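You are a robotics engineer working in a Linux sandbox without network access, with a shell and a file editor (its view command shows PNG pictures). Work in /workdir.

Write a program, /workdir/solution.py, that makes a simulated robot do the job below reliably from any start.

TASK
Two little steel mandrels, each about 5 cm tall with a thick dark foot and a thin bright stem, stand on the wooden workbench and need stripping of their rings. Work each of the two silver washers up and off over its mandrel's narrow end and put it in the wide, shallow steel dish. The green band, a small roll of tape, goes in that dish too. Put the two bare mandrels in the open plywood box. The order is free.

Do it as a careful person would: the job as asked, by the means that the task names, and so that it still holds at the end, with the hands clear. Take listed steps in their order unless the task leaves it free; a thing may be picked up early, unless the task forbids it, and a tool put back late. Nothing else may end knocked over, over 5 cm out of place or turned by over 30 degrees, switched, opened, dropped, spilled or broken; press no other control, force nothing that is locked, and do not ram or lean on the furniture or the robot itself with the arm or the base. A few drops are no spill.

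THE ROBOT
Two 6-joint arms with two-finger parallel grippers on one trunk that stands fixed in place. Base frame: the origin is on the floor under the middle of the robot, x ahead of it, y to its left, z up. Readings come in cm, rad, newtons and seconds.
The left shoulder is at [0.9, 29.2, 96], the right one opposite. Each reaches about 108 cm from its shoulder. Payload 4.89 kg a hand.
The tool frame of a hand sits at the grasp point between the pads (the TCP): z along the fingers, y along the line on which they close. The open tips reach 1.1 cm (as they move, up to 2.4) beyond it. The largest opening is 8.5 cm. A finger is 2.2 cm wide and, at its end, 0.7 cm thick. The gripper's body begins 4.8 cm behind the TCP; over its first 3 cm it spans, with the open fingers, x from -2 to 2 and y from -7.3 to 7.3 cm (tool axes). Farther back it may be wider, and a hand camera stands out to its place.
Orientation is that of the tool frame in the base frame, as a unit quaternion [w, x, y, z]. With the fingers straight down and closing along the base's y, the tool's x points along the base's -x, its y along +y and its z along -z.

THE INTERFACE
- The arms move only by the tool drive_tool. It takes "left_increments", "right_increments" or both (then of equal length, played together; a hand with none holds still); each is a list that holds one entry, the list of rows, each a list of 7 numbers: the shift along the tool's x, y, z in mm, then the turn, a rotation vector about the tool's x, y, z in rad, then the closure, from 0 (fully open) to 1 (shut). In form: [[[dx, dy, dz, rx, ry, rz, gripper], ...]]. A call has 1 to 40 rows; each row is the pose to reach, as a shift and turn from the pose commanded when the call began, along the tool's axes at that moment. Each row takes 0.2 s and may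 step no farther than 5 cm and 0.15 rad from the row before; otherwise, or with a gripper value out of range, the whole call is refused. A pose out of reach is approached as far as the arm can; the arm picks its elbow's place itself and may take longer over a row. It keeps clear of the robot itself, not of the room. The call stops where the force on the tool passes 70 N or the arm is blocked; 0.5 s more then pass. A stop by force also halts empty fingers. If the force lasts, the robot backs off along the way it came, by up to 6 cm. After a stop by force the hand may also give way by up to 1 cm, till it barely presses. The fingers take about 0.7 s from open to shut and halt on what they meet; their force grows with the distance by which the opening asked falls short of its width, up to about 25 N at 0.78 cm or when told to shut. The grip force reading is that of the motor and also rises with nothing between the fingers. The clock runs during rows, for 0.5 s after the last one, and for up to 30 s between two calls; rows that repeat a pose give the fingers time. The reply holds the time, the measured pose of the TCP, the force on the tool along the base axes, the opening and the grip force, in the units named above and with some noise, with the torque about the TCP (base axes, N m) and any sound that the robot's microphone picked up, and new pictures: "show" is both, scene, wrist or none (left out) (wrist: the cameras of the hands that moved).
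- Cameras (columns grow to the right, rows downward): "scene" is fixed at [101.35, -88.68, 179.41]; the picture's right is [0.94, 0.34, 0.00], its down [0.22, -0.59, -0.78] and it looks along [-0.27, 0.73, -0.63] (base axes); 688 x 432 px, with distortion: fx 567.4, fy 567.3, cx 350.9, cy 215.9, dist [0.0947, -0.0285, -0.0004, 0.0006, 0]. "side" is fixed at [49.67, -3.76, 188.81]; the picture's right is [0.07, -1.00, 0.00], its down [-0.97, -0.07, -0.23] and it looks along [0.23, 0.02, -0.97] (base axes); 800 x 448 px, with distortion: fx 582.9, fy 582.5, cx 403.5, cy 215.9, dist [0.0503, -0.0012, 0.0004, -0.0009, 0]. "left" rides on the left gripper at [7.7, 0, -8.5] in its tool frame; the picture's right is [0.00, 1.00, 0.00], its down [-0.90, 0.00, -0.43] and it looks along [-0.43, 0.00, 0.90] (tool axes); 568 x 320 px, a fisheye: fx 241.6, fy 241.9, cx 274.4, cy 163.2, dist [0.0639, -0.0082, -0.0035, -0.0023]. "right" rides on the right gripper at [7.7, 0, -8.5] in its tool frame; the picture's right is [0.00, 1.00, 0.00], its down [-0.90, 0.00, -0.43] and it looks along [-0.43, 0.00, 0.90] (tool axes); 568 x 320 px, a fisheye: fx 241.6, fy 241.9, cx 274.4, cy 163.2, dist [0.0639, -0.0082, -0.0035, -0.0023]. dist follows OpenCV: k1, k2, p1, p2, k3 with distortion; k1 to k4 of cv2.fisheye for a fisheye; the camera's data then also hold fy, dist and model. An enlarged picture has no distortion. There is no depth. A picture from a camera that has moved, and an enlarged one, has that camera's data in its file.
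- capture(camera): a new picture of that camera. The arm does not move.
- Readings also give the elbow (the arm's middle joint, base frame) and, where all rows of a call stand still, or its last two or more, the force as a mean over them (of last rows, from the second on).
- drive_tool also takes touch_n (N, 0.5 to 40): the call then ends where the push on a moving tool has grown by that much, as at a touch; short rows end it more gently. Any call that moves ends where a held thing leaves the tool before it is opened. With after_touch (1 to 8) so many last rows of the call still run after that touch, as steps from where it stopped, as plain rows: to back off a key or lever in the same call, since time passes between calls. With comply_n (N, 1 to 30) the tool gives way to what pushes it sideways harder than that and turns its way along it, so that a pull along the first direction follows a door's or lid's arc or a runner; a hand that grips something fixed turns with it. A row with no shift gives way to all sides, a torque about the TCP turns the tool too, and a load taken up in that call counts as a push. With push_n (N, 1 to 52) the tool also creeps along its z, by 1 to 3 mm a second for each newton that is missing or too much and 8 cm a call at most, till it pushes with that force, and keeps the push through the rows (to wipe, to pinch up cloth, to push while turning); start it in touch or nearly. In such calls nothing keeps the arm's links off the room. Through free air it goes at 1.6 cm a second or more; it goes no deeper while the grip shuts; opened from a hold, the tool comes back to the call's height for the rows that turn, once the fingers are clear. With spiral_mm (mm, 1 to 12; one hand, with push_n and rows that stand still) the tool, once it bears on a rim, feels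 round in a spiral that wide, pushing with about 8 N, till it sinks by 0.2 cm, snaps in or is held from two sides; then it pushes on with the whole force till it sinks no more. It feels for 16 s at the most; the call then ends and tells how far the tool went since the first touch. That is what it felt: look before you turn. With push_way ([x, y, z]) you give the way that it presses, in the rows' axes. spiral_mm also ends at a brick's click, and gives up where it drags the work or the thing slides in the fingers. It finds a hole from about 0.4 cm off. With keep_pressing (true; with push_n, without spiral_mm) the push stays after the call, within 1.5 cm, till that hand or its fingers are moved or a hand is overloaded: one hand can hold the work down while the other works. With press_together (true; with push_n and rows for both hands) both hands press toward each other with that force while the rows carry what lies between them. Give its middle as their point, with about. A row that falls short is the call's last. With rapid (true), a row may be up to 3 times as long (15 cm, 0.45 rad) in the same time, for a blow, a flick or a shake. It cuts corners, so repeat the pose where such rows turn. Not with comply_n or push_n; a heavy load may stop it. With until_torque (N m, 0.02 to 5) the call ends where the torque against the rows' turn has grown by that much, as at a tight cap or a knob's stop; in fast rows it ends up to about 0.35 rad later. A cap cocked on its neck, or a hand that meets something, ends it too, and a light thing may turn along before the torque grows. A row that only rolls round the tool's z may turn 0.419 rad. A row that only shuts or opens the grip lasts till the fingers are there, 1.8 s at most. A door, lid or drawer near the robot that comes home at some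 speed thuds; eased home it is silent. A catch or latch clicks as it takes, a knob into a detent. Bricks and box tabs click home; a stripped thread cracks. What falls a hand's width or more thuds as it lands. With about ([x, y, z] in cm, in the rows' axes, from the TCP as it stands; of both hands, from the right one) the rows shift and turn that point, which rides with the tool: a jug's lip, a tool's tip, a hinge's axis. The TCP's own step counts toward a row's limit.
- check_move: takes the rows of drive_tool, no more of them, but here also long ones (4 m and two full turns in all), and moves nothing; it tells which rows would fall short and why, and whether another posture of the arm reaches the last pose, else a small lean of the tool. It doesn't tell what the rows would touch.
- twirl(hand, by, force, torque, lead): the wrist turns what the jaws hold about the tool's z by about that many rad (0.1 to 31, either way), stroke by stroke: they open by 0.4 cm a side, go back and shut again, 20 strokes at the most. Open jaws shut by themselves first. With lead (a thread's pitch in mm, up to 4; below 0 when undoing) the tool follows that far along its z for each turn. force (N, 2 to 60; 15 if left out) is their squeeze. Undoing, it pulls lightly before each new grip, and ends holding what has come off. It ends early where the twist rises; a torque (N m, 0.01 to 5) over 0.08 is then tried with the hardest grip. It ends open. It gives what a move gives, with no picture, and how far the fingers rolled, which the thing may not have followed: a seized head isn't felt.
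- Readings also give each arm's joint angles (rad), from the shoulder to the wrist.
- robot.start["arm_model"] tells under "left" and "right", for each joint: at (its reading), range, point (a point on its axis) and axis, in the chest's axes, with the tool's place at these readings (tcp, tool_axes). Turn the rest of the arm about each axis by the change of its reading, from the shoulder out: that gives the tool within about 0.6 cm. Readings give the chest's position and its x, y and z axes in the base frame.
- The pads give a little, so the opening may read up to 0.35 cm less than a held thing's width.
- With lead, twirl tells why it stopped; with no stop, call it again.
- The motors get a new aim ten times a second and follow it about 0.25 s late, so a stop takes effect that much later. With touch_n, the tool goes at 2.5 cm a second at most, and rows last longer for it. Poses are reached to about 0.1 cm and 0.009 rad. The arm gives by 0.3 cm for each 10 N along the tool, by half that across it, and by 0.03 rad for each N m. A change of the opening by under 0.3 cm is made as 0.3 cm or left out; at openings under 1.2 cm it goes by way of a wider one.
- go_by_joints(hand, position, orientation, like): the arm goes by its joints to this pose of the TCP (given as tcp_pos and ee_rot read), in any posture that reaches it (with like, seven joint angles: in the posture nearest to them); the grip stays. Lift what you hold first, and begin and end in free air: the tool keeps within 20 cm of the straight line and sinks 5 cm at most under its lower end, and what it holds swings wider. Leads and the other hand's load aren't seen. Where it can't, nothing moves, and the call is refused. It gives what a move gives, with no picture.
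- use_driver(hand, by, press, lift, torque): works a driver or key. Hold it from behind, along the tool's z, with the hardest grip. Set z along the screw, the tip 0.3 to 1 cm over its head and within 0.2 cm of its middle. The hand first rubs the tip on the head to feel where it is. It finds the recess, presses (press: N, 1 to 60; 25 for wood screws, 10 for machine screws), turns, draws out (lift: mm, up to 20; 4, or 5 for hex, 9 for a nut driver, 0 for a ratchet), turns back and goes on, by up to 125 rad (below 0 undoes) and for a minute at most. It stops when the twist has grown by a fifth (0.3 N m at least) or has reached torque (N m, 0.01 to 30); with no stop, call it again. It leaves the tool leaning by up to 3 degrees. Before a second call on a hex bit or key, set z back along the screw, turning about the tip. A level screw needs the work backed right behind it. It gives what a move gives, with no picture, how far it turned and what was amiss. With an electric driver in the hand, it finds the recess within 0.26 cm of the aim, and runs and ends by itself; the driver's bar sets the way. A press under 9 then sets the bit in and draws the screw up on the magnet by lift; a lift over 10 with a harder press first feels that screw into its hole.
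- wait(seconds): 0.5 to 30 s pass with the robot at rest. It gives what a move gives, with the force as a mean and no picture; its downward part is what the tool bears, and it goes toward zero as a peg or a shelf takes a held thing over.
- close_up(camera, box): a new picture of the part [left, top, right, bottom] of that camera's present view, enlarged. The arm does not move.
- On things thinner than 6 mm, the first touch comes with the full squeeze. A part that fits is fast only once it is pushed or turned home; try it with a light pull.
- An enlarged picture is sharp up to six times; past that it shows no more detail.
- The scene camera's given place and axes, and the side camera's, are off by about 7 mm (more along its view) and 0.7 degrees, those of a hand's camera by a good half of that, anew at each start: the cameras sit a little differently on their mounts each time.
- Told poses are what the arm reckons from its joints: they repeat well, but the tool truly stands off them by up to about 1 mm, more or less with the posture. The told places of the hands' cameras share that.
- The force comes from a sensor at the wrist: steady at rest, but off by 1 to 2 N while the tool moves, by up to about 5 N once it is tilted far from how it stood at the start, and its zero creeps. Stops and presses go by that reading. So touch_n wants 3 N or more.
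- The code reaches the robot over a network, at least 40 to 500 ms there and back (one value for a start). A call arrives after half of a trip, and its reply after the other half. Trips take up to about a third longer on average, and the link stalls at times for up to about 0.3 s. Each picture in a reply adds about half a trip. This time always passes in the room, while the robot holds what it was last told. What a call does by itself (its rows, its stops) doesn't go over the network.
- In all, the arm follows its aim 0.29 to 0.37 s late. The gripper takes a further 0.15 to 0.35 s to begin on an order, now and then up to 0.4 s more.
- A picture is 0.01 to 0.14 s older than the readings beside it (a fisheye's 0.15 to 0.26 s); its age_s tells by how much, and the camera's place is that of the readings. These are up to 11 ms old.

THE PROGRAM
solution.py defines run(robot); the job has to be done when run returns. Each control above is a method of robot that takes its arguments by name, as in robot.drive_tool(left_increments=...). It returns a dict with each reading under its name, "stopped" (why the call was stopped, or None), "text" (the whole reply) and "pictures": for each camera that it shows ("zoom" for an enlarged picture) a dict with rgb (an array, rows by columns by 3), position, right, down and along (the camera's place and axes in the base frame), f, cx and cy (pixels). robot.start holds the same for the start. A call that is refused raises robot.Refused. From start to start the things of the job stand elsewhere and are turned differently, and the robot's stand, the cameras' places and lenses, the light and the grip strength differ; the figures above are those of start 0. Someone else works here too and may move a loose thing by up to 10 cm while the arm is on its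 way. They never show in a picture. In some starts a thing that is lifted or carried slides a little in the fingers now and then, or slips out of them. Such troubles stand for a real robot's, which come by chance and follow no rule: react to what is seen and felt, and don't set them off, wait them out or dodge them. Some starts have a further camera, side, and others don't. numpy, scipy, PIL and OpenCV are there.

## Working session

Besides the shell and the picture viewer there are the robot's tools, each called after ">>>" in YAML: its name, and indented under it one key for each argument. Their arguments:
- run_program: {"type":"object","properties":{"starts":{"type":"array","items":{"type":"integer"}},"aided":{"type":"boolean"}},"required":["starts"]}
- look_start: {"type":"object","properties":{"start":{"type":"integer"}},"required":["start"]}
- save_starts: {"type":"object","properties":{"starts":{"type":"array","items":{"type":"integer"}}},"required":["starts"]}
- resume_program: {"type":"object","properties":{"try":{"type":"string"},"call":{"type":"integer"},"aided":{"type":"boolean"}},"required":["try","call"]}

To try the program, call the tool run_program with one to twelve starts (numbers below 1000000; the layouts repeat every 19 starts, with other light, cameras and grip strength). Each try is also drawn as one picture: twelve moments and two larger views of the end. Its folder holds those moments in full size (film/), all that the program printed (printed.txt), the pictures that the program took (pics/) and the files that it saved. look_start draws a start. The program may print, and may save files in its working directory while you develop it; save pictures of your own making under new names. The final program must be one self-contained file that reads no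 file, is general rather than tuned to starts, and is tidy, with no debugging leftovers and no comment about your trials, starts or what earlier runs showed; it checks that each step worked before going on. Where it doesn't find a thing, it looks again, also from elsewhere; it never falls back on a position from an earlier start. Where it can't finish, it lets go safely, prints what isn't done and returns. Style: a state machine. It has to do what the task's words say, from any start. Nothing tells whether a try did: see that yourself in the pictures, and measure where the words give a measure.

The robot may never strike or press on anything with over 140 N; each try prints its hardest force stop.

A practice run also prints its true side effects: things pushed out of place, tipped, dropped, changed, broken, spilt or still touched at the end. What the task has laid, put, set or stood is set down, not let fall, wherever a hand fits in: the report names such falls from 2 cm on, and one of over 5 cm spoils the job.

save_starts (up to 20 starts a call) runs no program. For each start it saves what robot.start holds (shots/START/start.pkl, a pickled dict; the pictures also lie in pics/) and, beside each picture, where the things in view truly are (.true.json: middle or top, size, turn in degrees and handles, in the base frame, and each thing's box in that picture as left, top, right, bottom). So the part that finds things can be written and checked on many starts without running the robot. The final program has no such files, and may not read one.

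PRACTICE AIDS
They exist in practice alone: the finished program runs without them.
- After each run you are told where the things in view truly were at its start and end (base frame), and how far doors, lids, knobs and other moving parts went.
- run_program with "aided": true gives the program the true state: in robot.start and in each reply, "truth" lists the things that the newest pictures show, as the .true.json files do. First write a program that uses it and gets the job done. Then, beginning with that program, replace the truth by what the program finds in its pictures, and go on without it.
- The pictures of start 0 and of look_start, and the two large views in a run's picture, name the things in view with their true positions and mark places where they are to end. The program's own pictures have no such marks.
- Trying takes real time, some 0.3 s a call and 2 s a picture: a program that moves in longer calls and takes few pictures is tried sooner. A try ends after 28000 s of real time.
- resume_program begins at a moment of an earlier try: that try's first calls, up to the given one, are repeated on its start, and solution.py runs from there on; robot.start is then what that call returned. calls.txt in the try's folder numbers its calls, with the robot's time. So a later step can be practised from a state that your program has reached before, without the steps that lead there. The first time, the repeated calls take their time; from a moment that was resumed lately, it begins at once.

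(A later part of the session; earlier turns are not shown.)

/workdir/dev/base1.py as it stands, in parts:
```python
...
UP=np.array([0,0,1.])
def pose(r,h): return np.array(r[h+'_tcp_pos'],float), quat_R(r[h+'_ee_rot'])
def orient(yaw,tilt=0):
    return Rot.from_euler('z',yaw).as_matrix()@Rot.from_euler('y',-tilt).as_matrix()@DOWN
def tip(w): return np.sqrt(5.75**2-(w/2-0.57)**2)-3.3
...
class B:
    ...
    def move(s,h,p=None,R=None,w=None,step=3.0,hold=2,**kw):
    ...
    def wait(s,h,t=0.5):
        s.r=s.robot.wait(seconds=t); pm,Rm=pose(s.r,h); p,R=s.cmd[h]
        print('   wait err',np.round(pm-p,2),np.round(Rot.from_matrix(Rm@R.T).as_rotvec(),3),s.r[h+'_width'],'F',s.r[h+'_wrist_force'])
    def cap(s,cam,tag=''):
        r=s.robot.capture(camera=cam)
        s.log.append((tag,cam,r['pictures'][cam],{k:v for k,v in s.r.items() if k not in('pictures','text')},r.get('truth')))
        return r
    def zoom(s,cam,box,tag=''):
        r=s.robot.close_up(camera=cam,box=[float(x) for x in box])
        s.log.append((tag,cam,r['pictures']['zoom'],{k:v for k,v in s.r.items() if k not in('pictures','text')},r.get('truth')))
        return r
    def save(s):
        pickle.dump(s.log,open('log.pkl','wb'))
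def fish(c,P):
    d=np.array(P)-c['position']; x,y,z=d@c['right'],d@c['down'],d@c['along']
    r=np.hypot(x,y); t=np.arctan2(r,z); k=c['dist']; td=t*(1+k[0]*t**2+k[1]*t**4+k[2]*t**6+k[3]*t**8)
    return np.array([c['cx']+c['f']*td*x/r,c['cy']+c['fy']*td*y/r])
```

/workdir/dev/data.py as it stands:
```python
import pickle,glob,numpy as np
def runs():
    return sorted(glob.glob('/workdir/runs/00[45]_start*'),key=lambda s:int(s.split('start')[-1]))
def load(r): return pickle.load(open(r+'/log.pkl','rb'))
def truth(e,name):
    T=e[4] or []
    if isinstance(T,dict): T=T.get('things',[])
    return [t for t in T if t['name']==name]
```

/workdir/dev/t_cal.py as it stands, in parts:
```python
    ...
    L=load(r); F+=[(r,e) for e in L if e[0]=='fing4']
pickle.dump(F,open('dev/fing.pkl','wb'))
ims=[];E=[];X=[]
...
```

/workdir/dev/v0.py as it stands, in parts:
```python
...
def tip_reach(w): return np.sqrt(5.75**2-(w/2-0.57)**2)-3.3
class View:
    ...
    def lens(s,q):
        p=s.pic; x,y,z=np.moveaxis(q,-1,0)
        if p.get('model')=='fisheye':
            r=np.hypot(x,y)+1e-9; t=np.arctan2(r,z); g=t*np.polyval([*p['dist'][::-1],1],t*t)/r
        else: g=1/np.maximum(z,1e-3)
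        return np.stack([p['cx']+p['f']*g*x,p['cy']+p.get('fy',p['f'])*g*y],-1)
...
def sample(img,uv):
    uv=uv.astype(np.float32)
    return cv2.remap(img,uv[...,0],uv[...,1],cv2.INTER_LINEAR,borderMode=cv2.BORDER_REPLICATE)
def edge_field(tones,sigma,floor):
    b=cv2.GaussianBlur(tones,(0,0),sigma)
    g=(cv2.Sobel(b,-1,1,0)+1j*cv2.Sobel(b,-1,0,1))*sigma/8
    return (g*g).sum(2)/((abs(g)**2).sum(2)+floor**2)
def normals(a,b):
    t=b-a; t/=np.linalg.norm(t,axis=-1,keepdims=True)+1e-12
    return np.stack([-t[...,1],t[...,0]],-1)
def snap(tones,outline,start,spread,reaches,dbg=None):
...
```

View /workdir/view/a.png

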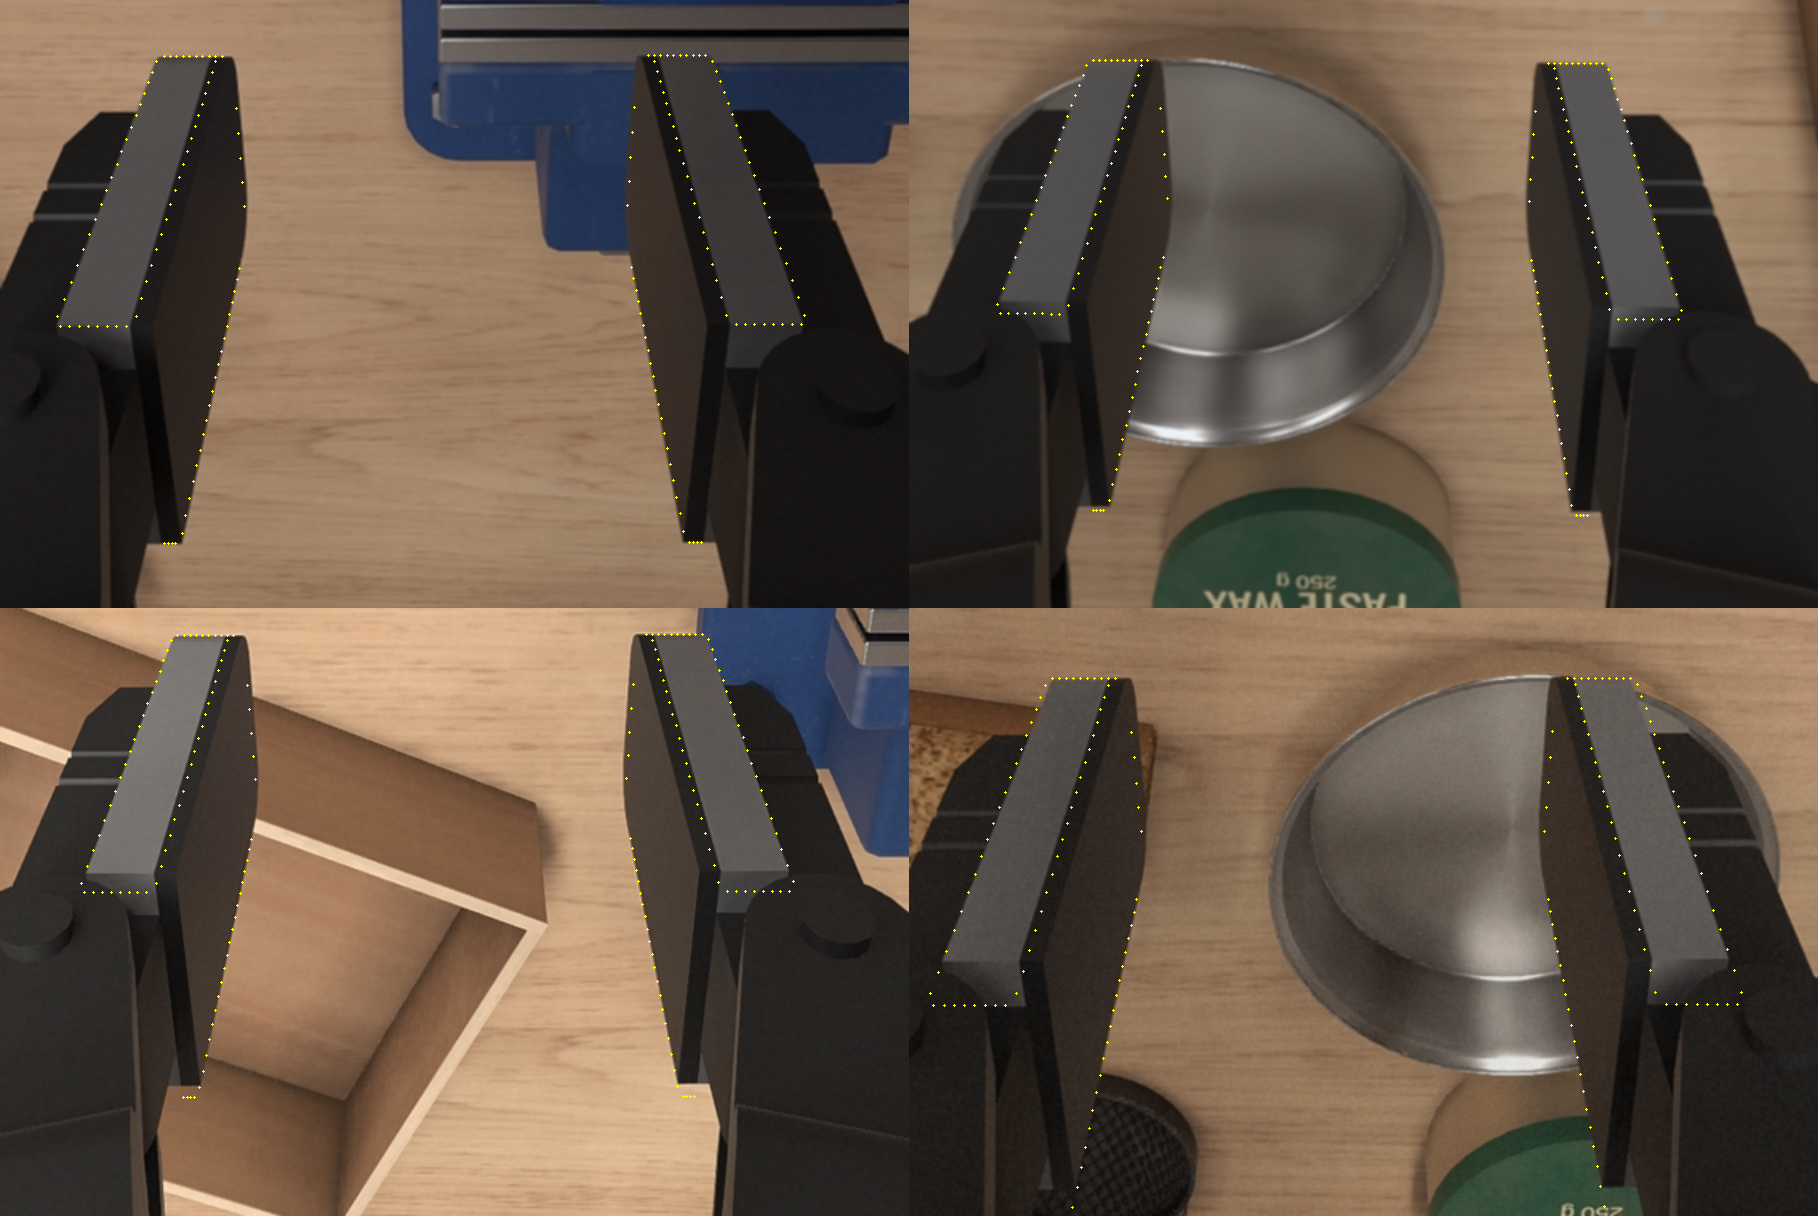

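```bash
cd /workdir; cat > dev/t_geo.py <<'EOF'
import sys; sys.path.insert(0,'dev')
from data import *; from base1 import pose; import v0; from v0 import *; from mont import mont
np.set_printoptions(precision=3,suppress=True,linewidth=200)
F=pickle.load(open('dev/fing.pkl','rb'))
def edges(w,G):
    h=w/2+G[0]; zt=tip_reach(w); zb=zt-G[3]; a=h+G[1]; b=h+G[2]; xf=G[4]
    segs=[((1.1,a,zt-.1),(1.1,a,zb+.1),14),((1.1,b,zt-.1),(1.1,b,zb+.1),14),((1.1,h+.1,zt),(1.1,b-.05,zt),10),
          ((xf,h,zt-.5),(xf,h,zb+.1),14),((1.1,a+.05,zb),(1.1,b-.05,zb),10),((xf,h+.03,zb),(xf,a+.1,zb),8),((.5,h,zt),(-.7,h,zt),5),((1.05,a,zb),(.75,a,zb),4)]
    A=[];B=[];I=[]
    for s in (-1,1):
        for i,(p,q,n) in enumerate(segs):
            pts=np.linspace(p,q,n)*[1,s,1]; A.append(pts); B.append(pts+.01*(pts[-1]-pts[0])); I+=[i]*n
    return np.vstack(A),np.vstack(B),np.array(I)
def outl(v,p,R,w,G):
    def outline(x):
        A,B,_=edges(w+x[6],G); turn=Rot.from_rotvec(x[3:6]).as_matrix()
        return [v.lens((((P@R.T+p)-v.origin)@v.axes-x[:3])@turn) for P in (A,B)]
    return outline
SP=np.array([.5,.5,.5,.005,.005,.005,.03])
def cal(e,G):
    h=e[1]; v=View(e[2]); p,R=pose(e[3],h); w=e[3][h+'_width']; o=outl(v,p,R,w,G)
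    a=(edges(w,G)[0]@R.T+p-v.origin)@v.axes
    n=normals(*o(np.zeros(7))); n=(n[:,0]+1j*n[:,1])**2
    g=np.arange(-1.3,1.31,.05); f=edge_field(v.tones,2.5,.04); fr,fi=f.real.astype('f4'),f.imag.astype('f4'); res=[]
    for z in np.arange(-1.3,1.31,.1):
        grid=np.stack(np.meshgrid(g,g,[z]),-1).reshape(-1,3); uv=v.lens(a[None]-grid[:,None])
        sc=(sample(fr,uv)*n.real+sample(fi,uv)*n.imag).mean(1); res.append((sc.max(),grid[sc.argmax()]))
    res.sort(key=lambda t:-t[0]); out=[]
    for sc,x0 in res[:3]:
        d={}; x,q=snap(v.tones,o,np.r_[x0,0,0,0,0],SP,(6,4,2),d); out.append((q,x,d,sc))
    return max(out,key=lambda t:t[0])+(v,p,R,w)
G=np.array([0.07,0.17,0.72,3.75,-1.1])
for it in range(3):
    C=[cal(e,G) for r,e in F]
    X=np.array([c[1] for c in C]); print('q',np.sort([c[0] for c in C]).round(2)[[0,1,2,5,10,20,40]],'mean',X.mean(0),'sd',X.std(0))
    good=[c for c in C if c[0]>=np.percentile([c[0] for c in C],35)]
    from scipy.sparse import lil_matrix
    def res(y):
        G=y[:5]; out=[]
        for k,c in enumerate(good):
            x=y[5+7*k:12+7*k]; d=c[2]
            out.append(np.r_[d['wt']*((outl(*c[4:],G)(x)[0]-d['goal'])*d['n']).sum(1),.3*x/np.array([.35,.35,.35,.005,.005,.005,.03])])
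        return np.concatenate(out)
    y0=np.r_[G,np.concatenate([c[1] for c in good])]; m=len(res(y0))//len(good); S=lil_matrix((m*len(good),len(y0))); S[:,:5]=1
    for k in range(len(good)): S[m*k:m*k+m,5+7*k:12+7*k]=1
    y=least_squares(res,y0,loss='soft_l1',f_scale=.4,jac_sparsity=S,x_scale='jac',max_nfev=60).x; G=y[:5]; print('G',G)
I=edges(3.8,G)[2]; s=np.repeat([1,-1],len(I)//2)
print([round(float(np.median([np.median((c[2]['e']*s)[I==i]) for c in C])),2) for i in range(8)],[round(float(np.mean([np.mean(abs(c[2]['e'][I==i])<1) for c in C])),2) for i in range(8)])
pickle.dump((G,{(r,e[1]):c[1] for (r,e),c in zip(F,C)}),open('dev/cal.pkl','wb'))
EOF
time python3 dev/t_geo.py
```

```text
q [0.72 0.72 0.72 0.77 0.8  0.83 0.89] mean [ 0.047  0.054 -0.425  0.021 -0.     0.     0.045] sd [0.231 0.266 0.588 0.014 0.004 0.004 0.034]
G [ 0.012  0.165  0.683  3.52  -1.052]
q [0.85 0.87 0.89 0.91 0.92 0.93 0.95] mean [ 0.046  0.055  0.164  0.017 -0.     0.     0.   ] sd [0.223 0.184 0.586 0.004 0.004 0.004 0.013]
G [ 0.014  0.165  0.679  3.488 -1.071]
q [0.9  0.9  0.91 0.91 0.92 0.93 0.94] mean [ 0.047 -0.016  0.195  0.012 -0.     0.     0.002] sd [0.223 0.185 0.585 0.004 0.004 0.004 0.014]
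G [ 0.025  0.165  0.682  3.497 -1.089]
[-0.21, 0.0, 0.03, -0.07, -0.03, 0.08, 1.48, 0.41] [1.0, 1.0, 0.99, 1.0, 0.98, 0.99, 0.07, 1.0]
real	2m15.154s
user	2m26.565s
sys	0m3.404s
```

```bash
cd /workdir; cat > dev/t_geo2.py <<'EOF'
src=open('dev/t_geo.py').read().split("G=np.array([0.07")[0]
src=src.replace("((.5,h,zt),(-.7,h,zt),5),","").replace("((xf,h+.03,zb),(xf,a+.1,zb),8)","((xf,h+.03,zb-G[5]),(xf,a+.1,zb-G[5]),8)")
exec(src)
G=np.array([0.025,0.165,0.682,3.497,-1.089,0])
_,X0=pickle.load(open('dev/cal.pkl','rb'))
C=[]
for r,e in F:
    h=e[1]; v=View(e[2]); p,R=pose(e[3],h); w=e[3][h+'_width']; d={}
    x,q=snap(v.tones,outl(v,p,R,w,G),X0[r,h],SP,(2,),d); C.append([q,x,d,0,v,p,R,w])
def rs(c,G,x): return np.r_[c[2]['wt']*((outl(*c[4:],G)(x)[0]-c[2]['goal'])*c[2]['n']).sum(1),.25*x/np.array([.35,.35,.35,.004,.004,.004,.02])]
for it in range(8):
    n=len(C); H=np.zeros((6+7*n,)*2); g=np.zeros(6+7*n); tot=0
    for k,c in enumerate(C):
        y=np.r_[G,c[1]]; f=lambda y:rs(c,y[:6],y[6:]); r0=f(y); J=np.stack([(f(y+1e-5*np.eye(13)[i])-r0)/1e-5 for i in range(13)],1)
        W=1/(1+(r0/.5)**2); W[-7:]=1; idx=np.r_[0:6,6+7*k:13+7*k]; H[np.ix_(idx,idx)]+=J.T@(J*W[:,None]); g[idx]+=J.T@(W*r0); tot+=np.mean(abs(r0[:-7]))
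    for i in (3,4,5):
        a=np.zeros(6+7*n); a[6+i::7]=1/n; H+=np.outer(a,a)*1e9; g+=a*1e9*np.mean([c[1][i] for c in C])
    d=-np.linalg.solve(H,g); G=G+d[:6]
    for k,c in enumerate(C): c[1]=c[1]+d[6+7*k:13+7*k]
    X=np.array([c[1] for c in C])
print(G,tot/n,X.mean(0),X.std(0))
pickle.dump((G,{(r,e[1]):c[1] for (r,e),c in zip(F,C)}),open('dev/cal2.pkl','wb'))
print(np.corrcoef(X.T).round(2))
EOF
time python3 dev/t_geo2.py
```

```text
[ 0.057  0.159  0.679  3.482 -1.147  0.002] 0.19990394616090584 [ 0.042 -0.178  0.072  0.     0.     0.     0.   ] [0.228 0.187 0.596 0.004 0.004 0.004 0.014]
[[ 1.    0.44  0.06  0.15  0.07  0.11 -0.  ]
 [ 0.44  1.    0.04  0.32 -0.02 -0.11  0.27]
 [ 0.06  0.04  1.   -0.09  0.24  0.28 -0.09]
 [ 0.15  0.32 -0.09  1.   -0.24 -0.04  0.02]
 [ 0.07 -0.02  0.24 -0.24  1.    0.21 -0.15]
 [ 0.11 -0.11  0.28 -0.04  0.21  1.    0.11]
 [-0.    0.27 -0.09  0.02 -0.15  0.11  1.  ]]
real	0m3.637s
user	0m3.654s
sys	0m0.156s
```

```bash
cd /workdir; cat > dev/aided2.py <<'EOF'
def run(robot):
    import sys
    b=B(robot); so=sys.stdout; sys.stdout=open('dbg.txt','w')
    try: body(robot,b)
    except Exception as e:
        import traceback; traceback.print_exc(file=so)
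    b.save(); sys.stdout.close(); sys.stdout=so
def body(robot,b):
    T=[t for t in robot.start['truth'] if 'size' in t]
    K={t['name']:np.array(t['centre']) for t in T}
    W=sorted([np.array(t['centre']) for t in T if t['name']=='washer'],key=lambda c:-c[1])
    rng=np.random.default_rng(int(robot.start['left_tcp_pos'][0]*100)); h='right'
    def carry(c,dz,wo,wg,to,yaw=0,tilt=0,drop=0.3):
        R=orient(0); g=c+UP*dz-R[:,2]*tip(wg)
        b.move(h,g+UP*7,R,w=wo); b.move(h,g,step=1); b.move(h,w=max(0,wg-1),hold=5); b.move(h,g+UP*7,step=0.7)
        R=orient(yaw,tilt); q=np.array(to)+UP*drop-R[:,2]*tip(wg)
        b.move(h,[q[0],q[1],g[2]+7],R); b.move(h,q,step=1,touch_n=5); b.move(h,w=wg+1.3,hold=5); b.move(h,b.cmd[h][0]+UP*7)
    def shots(cam,tag,small=30):
        r=b.cap(cam,tag)
        for t in r['truth']:
            if t['name']=='washer' or 'dowel' in t['name']:
                u=fish(r['pictures'][cam],t['centre'])
                if small<u[0]<568-small and small<u[1]<230: b.zoom(cam,[u[0]-small,u[1]-small,u[0]+small,u[1]+small],tag+' '+t['name']+'z')
        return r['truth']
    b.move('left',[50,40,118],w=3.8,hold=4); b.zoom('left',[200,180,350,300],'fing4')
    b.move(h,[68,-8,114],orient(0),w=3.8); b.zoom(h,[200,180,350,300],'fing4'); shots(h,'survey',45)
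    o=K['insulating tape'].copy(); o[2]=88
    carry(W[1],-0.6,3.8,2.4,o+[rng.uniform(-6,3),rng.uniform(-26,-22),0.1],drop=rng.uniform(0.2,2))
    carry(W[0],-0.6,3.8,2.4,[o+[-6,7,0.1],o+[-1,-2,2.2],K['steel parts dish']+[-3,0,0]][rng.integers(3)],drop=rng.uniform(0.2,2))
    b.move(h,[70,-8,112],orient(0)); shots(h,'survey2',45)
    spots=[o+[rng.uniform(-4,2),rng.uniform(-9,-8),2.9],o+[rng.uniform(-4,2),rng.uniform(-19,-17),2.6]]
    carry(K['16 mm dowel bit'],0.6,3,0.85,spots[1],rng.uniform(-1.2,1.8),0.55,0.6)
    if rng.random()<0.3: spots[0]=K['steel parts dish']+[-3,0,2.4]
    carry(K['18 mm dowel bit'],0.7,3,0.85,spots[0],rng.uniform(-0.3,1.5),0.55,0.6)
    b.move(h,[72,-14,112],orient(0)); b.wait(h,2); T=shots(h,'survey3',45)
    for t in T:
        if t['name']=='washer' or 'dowel' in t['name']:
            c=np.array(t['centre']); R=orient(rng.uniform(-0.4,1),0.3*(c[0]>80))
            b.move(h,[c[0],c[1],99],R,w=3.8); r=b.cap(h,'hover '+t['name']); u=fish(r['pictures'][h],c)
            b.zoom(h,[u[0]-55,u[1]-55,u[0]+55,u[1]+55],'hover '+t['name']+'z')
    b.move(h,[55,-40,118],orient(0))
    b.move('left',[72,5,114],orient(0)); shots('left','survey4',45)
EOF
cat dev/base1.py dev/aided2.py > solution.py
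```

```text
(no output)
```

>>> run_program:
  starts: [23,24,25,26,27,28,29,30]
  aided: true

```text
start 23: the program ran to its end; ended at 139 s after 73 calls; force stops 0; side effects: washer was let fall 5 cm into its place; washer was let fall 2 cm into its place; picture: runs/006_start23/film.png
truly, at the start (base frame, cm): washer middle [77.0, 2.0, 90.9], turned 180.0 degrees; steel parts dish middle [90.2, 2.5, 90.1], turned 7.0 degrees; washer middle [77.0, -14.0, 90.5], turned 180.0 degrees; insulating tape middle [76.2, 1.5, 88.9], turned 180.0 degrees; 18 mm dowel bit middle [76.9, 1.9, 90.5], turned 180.0 degrees; plywood box middle [109.3, 35.1, 91.1], turned -148.0 degrees; 16 mm dowel bit middle [77.0, -14.0, 90.2], turned 180.0 degrees; vice jaw middle [63.5, 57.0, 95.0], slid to -0.0 (shut 0.0, open 8.0); vice screw bar middle [56.0, 57.0, 92.6], turned to -0.0 degrees (shut 0.0, open 200.0)
truly, at the end (base frame, cm): washer middle [80.6, 1.8, 88.1], turned 10.0 degrees; steel parts dish middle [90.2, 2.5, 90.1], turned 7.0 degrees; washer middle [72.2, -23.7, 88.1], turned -180.0 degrees; insulating tape middle [76.2, 1.5, 88.9], turned 180.0 degrees; 18 mm dowel bit middle [88.4, 2.1, 91.9], turned 148.0 degrees; plywood box middle [109.3, 35.1, 91.1], turned -148.0 degrees; 16 mm dowel bit middle [78.2, -11.8, 88.8], turned -32.0 degrees; oil brush middle [70.0, -38.0, 88.8], turned -84.0 degrees; sanding block middle [91.0, -20.0, 89.5], turned -100.0 degrees; wax tin lid middle [108.0, 0.0, 91.8], turned 180.0 degrees; tin of paste wax middle [108.0, 0.0, 90.0], turned 180.0 degrees; oil dish middle [89.0, -38.0, 90.3], turned 180.0 degrees
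truly, parts that move: vice jaw slides from 0 (shut) to 80 (open) mm: -0 at the start, -0 to -0 on the way, -0 at the end; vice screw bar turns from 0 (shut) to 200 (open) degrees: -0 at the start, -0 to -0 on the way, -0 at the end

start 24: the program ran to its end; ended at 145 s after 73 calls; force stops 0; side effects: none; picture: runs/006_start24/film.png
truly, at the start (base frame, cm): washer middle [72.0, -3.0, 90.9], turned 180.0 degrees; steel parts dish middle [84.0, -3.1, 90.1], turned 94.0 degrees; washer middle [72.0, -19.0, 90.5], turned 180.0 degrees; insulating tape middle [71.2, -3.5, 88.9], turned 180.0 degrees; 18 mm dowel bit middle [71.9, -3.1, 90.5], turned 180.0 degrees; plywood box middle [85.5, 21.8, 91.1], turned 15.0 degrees; 16 mm dowel bit middle [72.0, -19.0, 90.2], turned 180.0 degrees; oil brush middle [65.0, -43.0, 88.8], turned -84.0 degrees
truly, at the end (base frame, cm): washer middle [70.1, -5.8, 90.0], turned 178.0 degrees; steel parts dish middle [84.0, -3.1, 90.1], turned 94.0 degrees; washer middle [67.9, -28.6, 88.1], turned -180.0 degrees; insulating tape middle [71.2, -3.5, 88.9], turned 180.0 degrees; 18 mm dowel bit middle [81.3, -1.6, 91.9], turned -140.0 degrees; plywood box middle [85.5, 21.8, 91.1], turned 15.0 degrees; 16 mm dowel bit middle [67.8, -19.8, 90.2], turned -118.0 degrees; oil brush middle [65.0, -43.0, 88.8], turned -84.0 degrees; wax tin lid middle [103.0, -5.0, 91.8], turned 180.0 degrees; tin of paste wax middle [103.0, -5.0, 90.0], turned 180.0 degrees; oil dish middle [84.0, -43.0, 90.3], turned 180.0 degrees; sanding block middle [86.0, -25.0, 89.5], turned -100.0 degrees
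truly, parts that move: vice jaw slides from 0 (shut) to 80 (open) mm: -0 at the start, -0 to -0 on the way, -0 at the end; vice screw bar turns from 0 (shut) to 200 (open) degrees: -0 at the start, -0 to -0 on the way, -0 at the end; right side bench drawer slides from 0 (shut) to 385 (open) mm: 0 at the start, 0 to 0 on the way, 0 at the end; left side bench drawer slides from 0 (shut) to 385 (open) mm: 0 at the start, 0 to 0 on the way, 0 at the end

start 25: the program ran to its end; ended at 121 s after 73 calls; force stops 0; side effects: washer was let fall 3 cm into its place; picture: runs/006_start25/film.png
truly, at the start (base frame, cm): washer middle [72.0, -3.0, 90.9], turned 180.0 degrees; steel parts dish middle [84.2, -6.5, 90.1], turned -175.0 degrees; washer middle [72.0, -19.0, 90.5], turned 180.0 degrees; insulating tape middle [71.2, -3.5, 88.9], turned 180.0 degrees; 18 mm dowel bit middle [71.9, -3.0, 90.5], turned 180.0 degrees; plywood box middle [78.3, 25.4, 91.1], turned -30.0 degrees; 16 mm dowel bit middle [72.0, -19.0, 90.2], turned -180.0 degrees; vice jaw middle [58.5, 52.0, 95.0], slid to -0.0 (shut 0.0, open 8.0); vice screw bar middle [51.0, 52.0, 92.6], turned to -0.0 degrees (shut 0.0, open 200.0)
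truly, at the end (base frame, cm): washer middle [80.5, -6.9, 89.5], turned 178.0 degrees; steel parts dish middle [84.2, -6.5, 90.1], turned -175.0 degrees; washer middle [71.1, -29.6, 88.1], turned 180.0 degrees; insulating tape middle [71.2, -3.5, 88.9], turned 180.0 degrees; 18 mm dowel bit middle [84.9, -5.8, 90.3], turned -77.0 degrees; plywood box middle [78.3, 25.4, 91.1], turned -30.0 degrees; 16 mm dowel bit middle [68.7, -22.3, 90.2], turned 148.0 degrees; oil brush middle [65.0, -43.0, 88.8], turned -84.0 degrees; wax tin lid middle [103.0, -5.0, 91.8], turned -180.0 degrees; tin of paste wax middle [103.0, -5.0, 90.0], turned -180.0 degrees; oil dish middle [84.0, -43.0, 90.3], turned 180.0 degrees; sanding block middle [86.0, -25.0, 89.5], turned -100.0 degrees
truly, parts that move: vice jaw slides from 0 (shut) to 80 (open) mm: -0 at the start, -0 to -0 on the way, -0 at the end; vice screw bar turns from 0 (shut) to 200 (open) degrees: -0 at the start, -0 to -0 on the way, -0 at the end

start 26: the program ran to its end; ended at 144 s after 73 calls; force stops 0; side effects: none; picture: runs/006_start26/film.png
truly, at the start (base frame, cm): washer middle [72.0, -3.0, 90.9], turned 180.0 degrees; steel parts dish middle [83.7, -4.2, 90.1], turned 2.0 degrees; washer middle [72.0, -19.0, 90.5], turned 180.0 degrees; insulating tape middle [71.2, -3.5, 88.9], turned 180.0 degrees; 18 mm dowel bit middle [71.9, -3.1, 90.5], turned 180.0 degrees; plywood box middle [101.1, 25.1, 91.1], turned -135.0 degrees; 16 mm dowel bit middle [72.0, -19.0, 90.2], turned 180.0 degrees; oil brush middle [65.0, -43.0, 88.8], turned -84.0 degrees; oil dish middle [84.0, -43.0, 90.3], turned 180.0 degrees; sanding block middle [86.0, -25.0, 89.5], turned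 -100.0 degrees
truly, at the end (base frame, cm): washer middle [80.7, -4.2, 89.5], turned -180.0 degrees; steel parts dish middle [83.7, -4.2, 90.1], turned 2.0 degrees; washer middle [69.9, -27.4, 88.1], turned -180.0 degrees; insulating tape middle [71.2, -3.5, 88.9], turned 180.0 degrees; 18 mm dowel bit middle [68.3, -10.7, 90.5], turned -108.0 degrees; plywood box middle [101.1, 25.1, 91.1], turned -135.0 degrees; 16 mm dowel bit middle [70.7, -21.6, 90.2], turned -167.0 degrees; oil brush middle [65.0, -43.0, 88.8], turned -84.0 degrees; wax tin lid middle [103.0, -5.0, 91.8], turned 180.0 degrees; tin of paste wax middle [103.0, -5.0, 90.0], turned 180.0 degrees; oil dish middle [84.0, -43.0, 90.3], turned 180.0 degrees; sanding block middle [86.0, -25.0, 89.5], turned -100.0 degrees
truly, parts that move: vice jaw slides from 0 (shut) to 80 (open) mm: -0 at the start, -0 to -0 on the way, -0 at the end; vice screw bar turns from 0 (shut) to 200 (open) degrees: -0 at the start, -0 to -0 on the way, -0 at the end; right side bench drawer slides from 0 (shut) to 385 (open) mm: 0 at the start, 0 to 0 on the way, 0 at the end; left side bench drawer slides from 0 (shut) to 385 (open) mm: 0 at the start, 0 to 0 on the way, 0 at the end

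start 27: the program ran to its end; ended at 122 s after 73 calls; force stops 0; side effects: none; picture: runs/006_start27/film.png
truly, at the start (base frame, cm): washer middle [72.0, -8.0, 90.9], turned 180.0 degrees; steel parts dish middle [87.6, -11.5, 90.1], turned -175.0 degrees; washer middle [72.0, -24.0, 90.5], turned 180.0 degrees; insulating tape middle [71.2, -8.5, 88.9], turned 180.0 degrees; 18 mm dowel bit middle [71.9, -8.1, 90.5], turned 180.0 degrees; plywood box middle [101.8, 16.1, 91.1], turned 120.0 degrees; 16 mm dowel bit middle [72.0, -24.0, 90.2], turned 180.0 degrees; vice screw bar middle [51.0, 47.0, 92.6], turned to -0.0 degrees (shut 0.0, open 200.0); vice jaw middle [58.5, 47.0, 95.0], slid to -0.0 (shut 0.0, open 8.0)
truly, at the end (base frame, cm): washer middle [65.2, -1.5, 88.1], turned -180.0 degrees; steel parts dish middle [87.6, -11.5, 90.1], turned -175.0 degrees; washer middle [70.2, -32.4, 88.1], turned -180.0 degrees; insulating tape middle [71.2, -8.5, 88.9], turned 180.0 degrees; 18 mm dowel bit middle [69.6, -17.7, 88.9], turned 114.0 degrees; plywood box middle [101.8, 16.1, 91.1], turned 120.0 degrees; 16 mm dowel bit middle [69.9, -26.8, 90.2], turned 179.0 degrees; oil brush middle [65.0, -48.0, 88.8], turned -84.0 degrees; wax tin lid middle [103.0, -10.0, 91.8], turned 180.0 degrees; oil dish middle [84.0, -48.0, 90.3], turned 180.0 degrees; tin of paste wax middle [103.0, -10.0, 90.0], turned 180.0 degrees; sanding block middle [86.0, -30.0, 89.5], turned -100.0 degrees
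truly, parts that move: vice screw bar turns from 0 (shut) to 200 (open) degrees: -0 at the start, -0 to -0 on the way, -0 at the end; vice jaw slides from 0 (shut) to 80 (open) mm: -0 at the start, -0 to -0 on the way, -0 at the end; right side bench drawer slides from 0 (shut) to 385 (open) mm: 0 at the start, 0 to 0 on the way, 0 at the end; left side bench drawer slides from 0 (shut) to 385 (open) mm: 0 at the start, 0 to 0 on the way, 0 at the end

start 28: the program ran to its end; ended at 141 s after 73 calls; force stops 0; side effects: none; picture: runs/006_start28/film.png
truly, at the start (base frame, cm): washer middle [72.0, -8.0, 90.9], turned 180.0 degrees; steel parts dish middle [87.7, -10.8, 90.1], turned -7.0 degrees; washer middle [72.0, -24.0, 90.5], turned 180.0 degrees; insulating tape middle [71.2, -8.5, 88.9], turned 180.0 degrees; 18 mm dowel bit middle [71.9, -8.1, 90.5], turned 180.0 degrees; plywood box middle [87.2, 19.9, 91.1], turned -41.0 degrees; 16 mm dowel bit middle [72.0, -24.0, 90.2], turned 180.0 degrees
truly, at the end (base frame, cm): washer middle [70.2, -10.5, 90.0], turned 180.0 degrees; steel parts dish middle [87.7, -10.8, 90.1], turned -7.0 degrees; washer middle [71.4, -32.2, 88.1], turned 180.0 degrees; insulating tape middle [71.2, -8.5, 88.9], turned 180.0 degrees; 18 mm dowel bit middle [71.8, -16.8, 90.5], turned -168.0 degrees; plywood box middle [87.2, 19.9, 91.1], turned -41.0 degrees; 16 mm dowel bit middle [70.0, -25.4, 90.2], turned -89.0 degrees; oil brush middle [65.0, -48.0, 88.8], turned -84.0 degrees; wax tin lid middle [103.0, -10.0, 91.8], turned 180.0 degrees; oil dish middle [84.0, -48.0, 90.3], turned 180.0 degrees; tin of paste wax middle [103.0, -10.0, 90.0], turned 180.0 degrees; sanding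 block middle [86.0, -30.0, 89.5], turned -100.0 degrees
truly, parts that move: vice jaw slides from 0 (shut) to 80 (open) mm: -0 at the start, -0 to -0 on the way, -0 at the end; vice screw bar turns from 0 (shut) to 200 (open) degrees: -0 at the start, -0 to -0 on the way, -0 at the end; right side bench drawer slides from 0 (shut) to 385 (open) mm: 0 at the start, 0 to 0 on the way, 0 at the end

start 29: the program ran to its end; ended at 121 s after 73 calls; force stops 0; side effects: none; picture: runs/006_start29/film.png
truly, at the start (base frame, cm): washer middle [77.0, -3.0, 90.9], turned 180.0 degrees; steel parts dish middle [90.9, -7.5, 90.1], turned -103.0 degrees; washer middle [77.0, -19.0, 90.5], turned 180.0 degrees; insulating tape middle [76.2, -3.5, 88.9], turned 180.0 degrees; 18 mm dowel bit middle [76.9, -3.1, 90.5], turned 180.0 degrees; plywood box middle [95.5, 25.3, 91.1], turned 72.0 degrees; 16 mm dowel bit middle [77.0, -19.0, 90.2], turned 180.0 degrees; oil brush middle [70.0, -43.0, 88.8], turned -84.0 degrees; sanding block middle [91.0, -25.0, 89.5], turned -100.0 degrees
truly, at the end (base frame, cm): washer middle [75.2, -5.9, 90.0], turned 173.0 degrees; steel parts dish middle [90.9, -7.5, 90.1], turned -103.0 degrees; washer middle [77.2, -28.3, 88.1], turned -180.0 degrees; insulating tape middle [76.2, -3.5, 88.9], turned 180.0 degrees; 18 mm dowel bit middle [89.2, -7.7, 91.9], turned 168.0 degrees; plywood box middle [95.5, 25.3, 91.1], turned 72.0 degrees; 16 mm dowel bit middle [79.2, -21.4, 90.2], turned 154.0 degrees; oil brush middle [70.0, -43.0, 88.8], turned -84.0 degrees; sanding block middle [91.0, -25.0, 89.5], turned -100.0 degrees; wax tin lid middle [108.0, -5.0, 91.8], turned 180.0 degrees;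 oil dish middle [89.0, -43.0, 90.3], turned 180.0 degrees; tin of paste wax middle [108.0, -5.0, 90.0], turned 180.0 degrees
truly, parts that move: vice screw bar turns from 0 (shut) to 200 (open) degrees: -0 at the start, -0 to -0 on the way, -0 at the end; vice jaw slides from 0 (shut) to 80 (open) mm: -0 at the start, -0 to -0 on the way, -0 at the end; right side bench drawer slides from 0 (shut) to 385 (open) mm: 0 at the start, 0 to 0 on the way, 0 at the end; left side bench drawer slides from 0 (shut) to 385 (open) mm: 0 at the start, 0 to 0 on the way, 0 at the end

start 30: the program ran to its end; ended at 131 s after 73 calls; force stops 0; side effects: none; picture: runs/006_start30/film.png
truly, at the start (base frame, cm): washer middle [77.0, -3.0, 90.9], turned 180.0 degrees; steel parts dish middle [90.0, -7.1, 90.1], turned -13.0 degrees; washer middle [77.0, -19.0, 90.5], turned 180.0 degrees; insulating tape middle [76.2, -3.5, 88.9], turned 180.0 degrees; 18 mm dowel bit middle [76.9, -3.1, 90.5], turned 180.0 degrees; plywood box middle [84.4, 20.6, 91.1], turned 34.0 degrees; 16 mm dowel bit middle [77.0, -19.0, 90.2], turned 180.0 degrees
truly, at the end (base frame, cm): washer middle [75.2, -5.4, 90.0], turned -180.0 degrees; steel parts dish middle [90.0, -7.1, 90.1], turned -13.0 degrees; washer middle [71.2, -26.3, 88.1], turned -180.0 degrees; insulating tape middle [76.2, -3.5, 88.9], turned 180.0 degrees; 18 mm dowel bit middle [78.0, -10.4, 90.5], turned -104.0 degrees; plywood box middle [84.4, 20.6, 91.1], turned 34.0 degrees; 16 mm dowel bit middle [73.5, -21.6, 90.2], turned -176.0 degrees; oil brush middle [70.0, -43.0, 88.8], turned -84.0 degrees; sanding block middle [91.0, -25.0, 89.5], turned -100.0 degrees; wax tin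 lid middle [108.0, -5.0, 91.8], turned 180.0 degrees; oil dish middle [89.0, -43.0, 90.3], turned 180.0 degrees; tin of paste wax middle [108.0, -5.0, 90.0], turned 180.0 degrees
truly, parts that move: vice screw bar turns from 0 (shut) to 200 (open) degrees: -0 at the start, -0 to -0 on the way, -0 at the end; vice jaw slides from 0 (shut) to 80 (open) mm: -0 at the start, -0 to -0 on the way, -0 at the end; right side bench drawer slides from 0 (shut) to 385 (open) mm: 0 at the start, 0 to 0 on the way, 0 at the end; left side bench drawer slides from 0 (shut) to 385 (open) mm: 0 at the start, 0 to 0 on the way, 0 at the end
```

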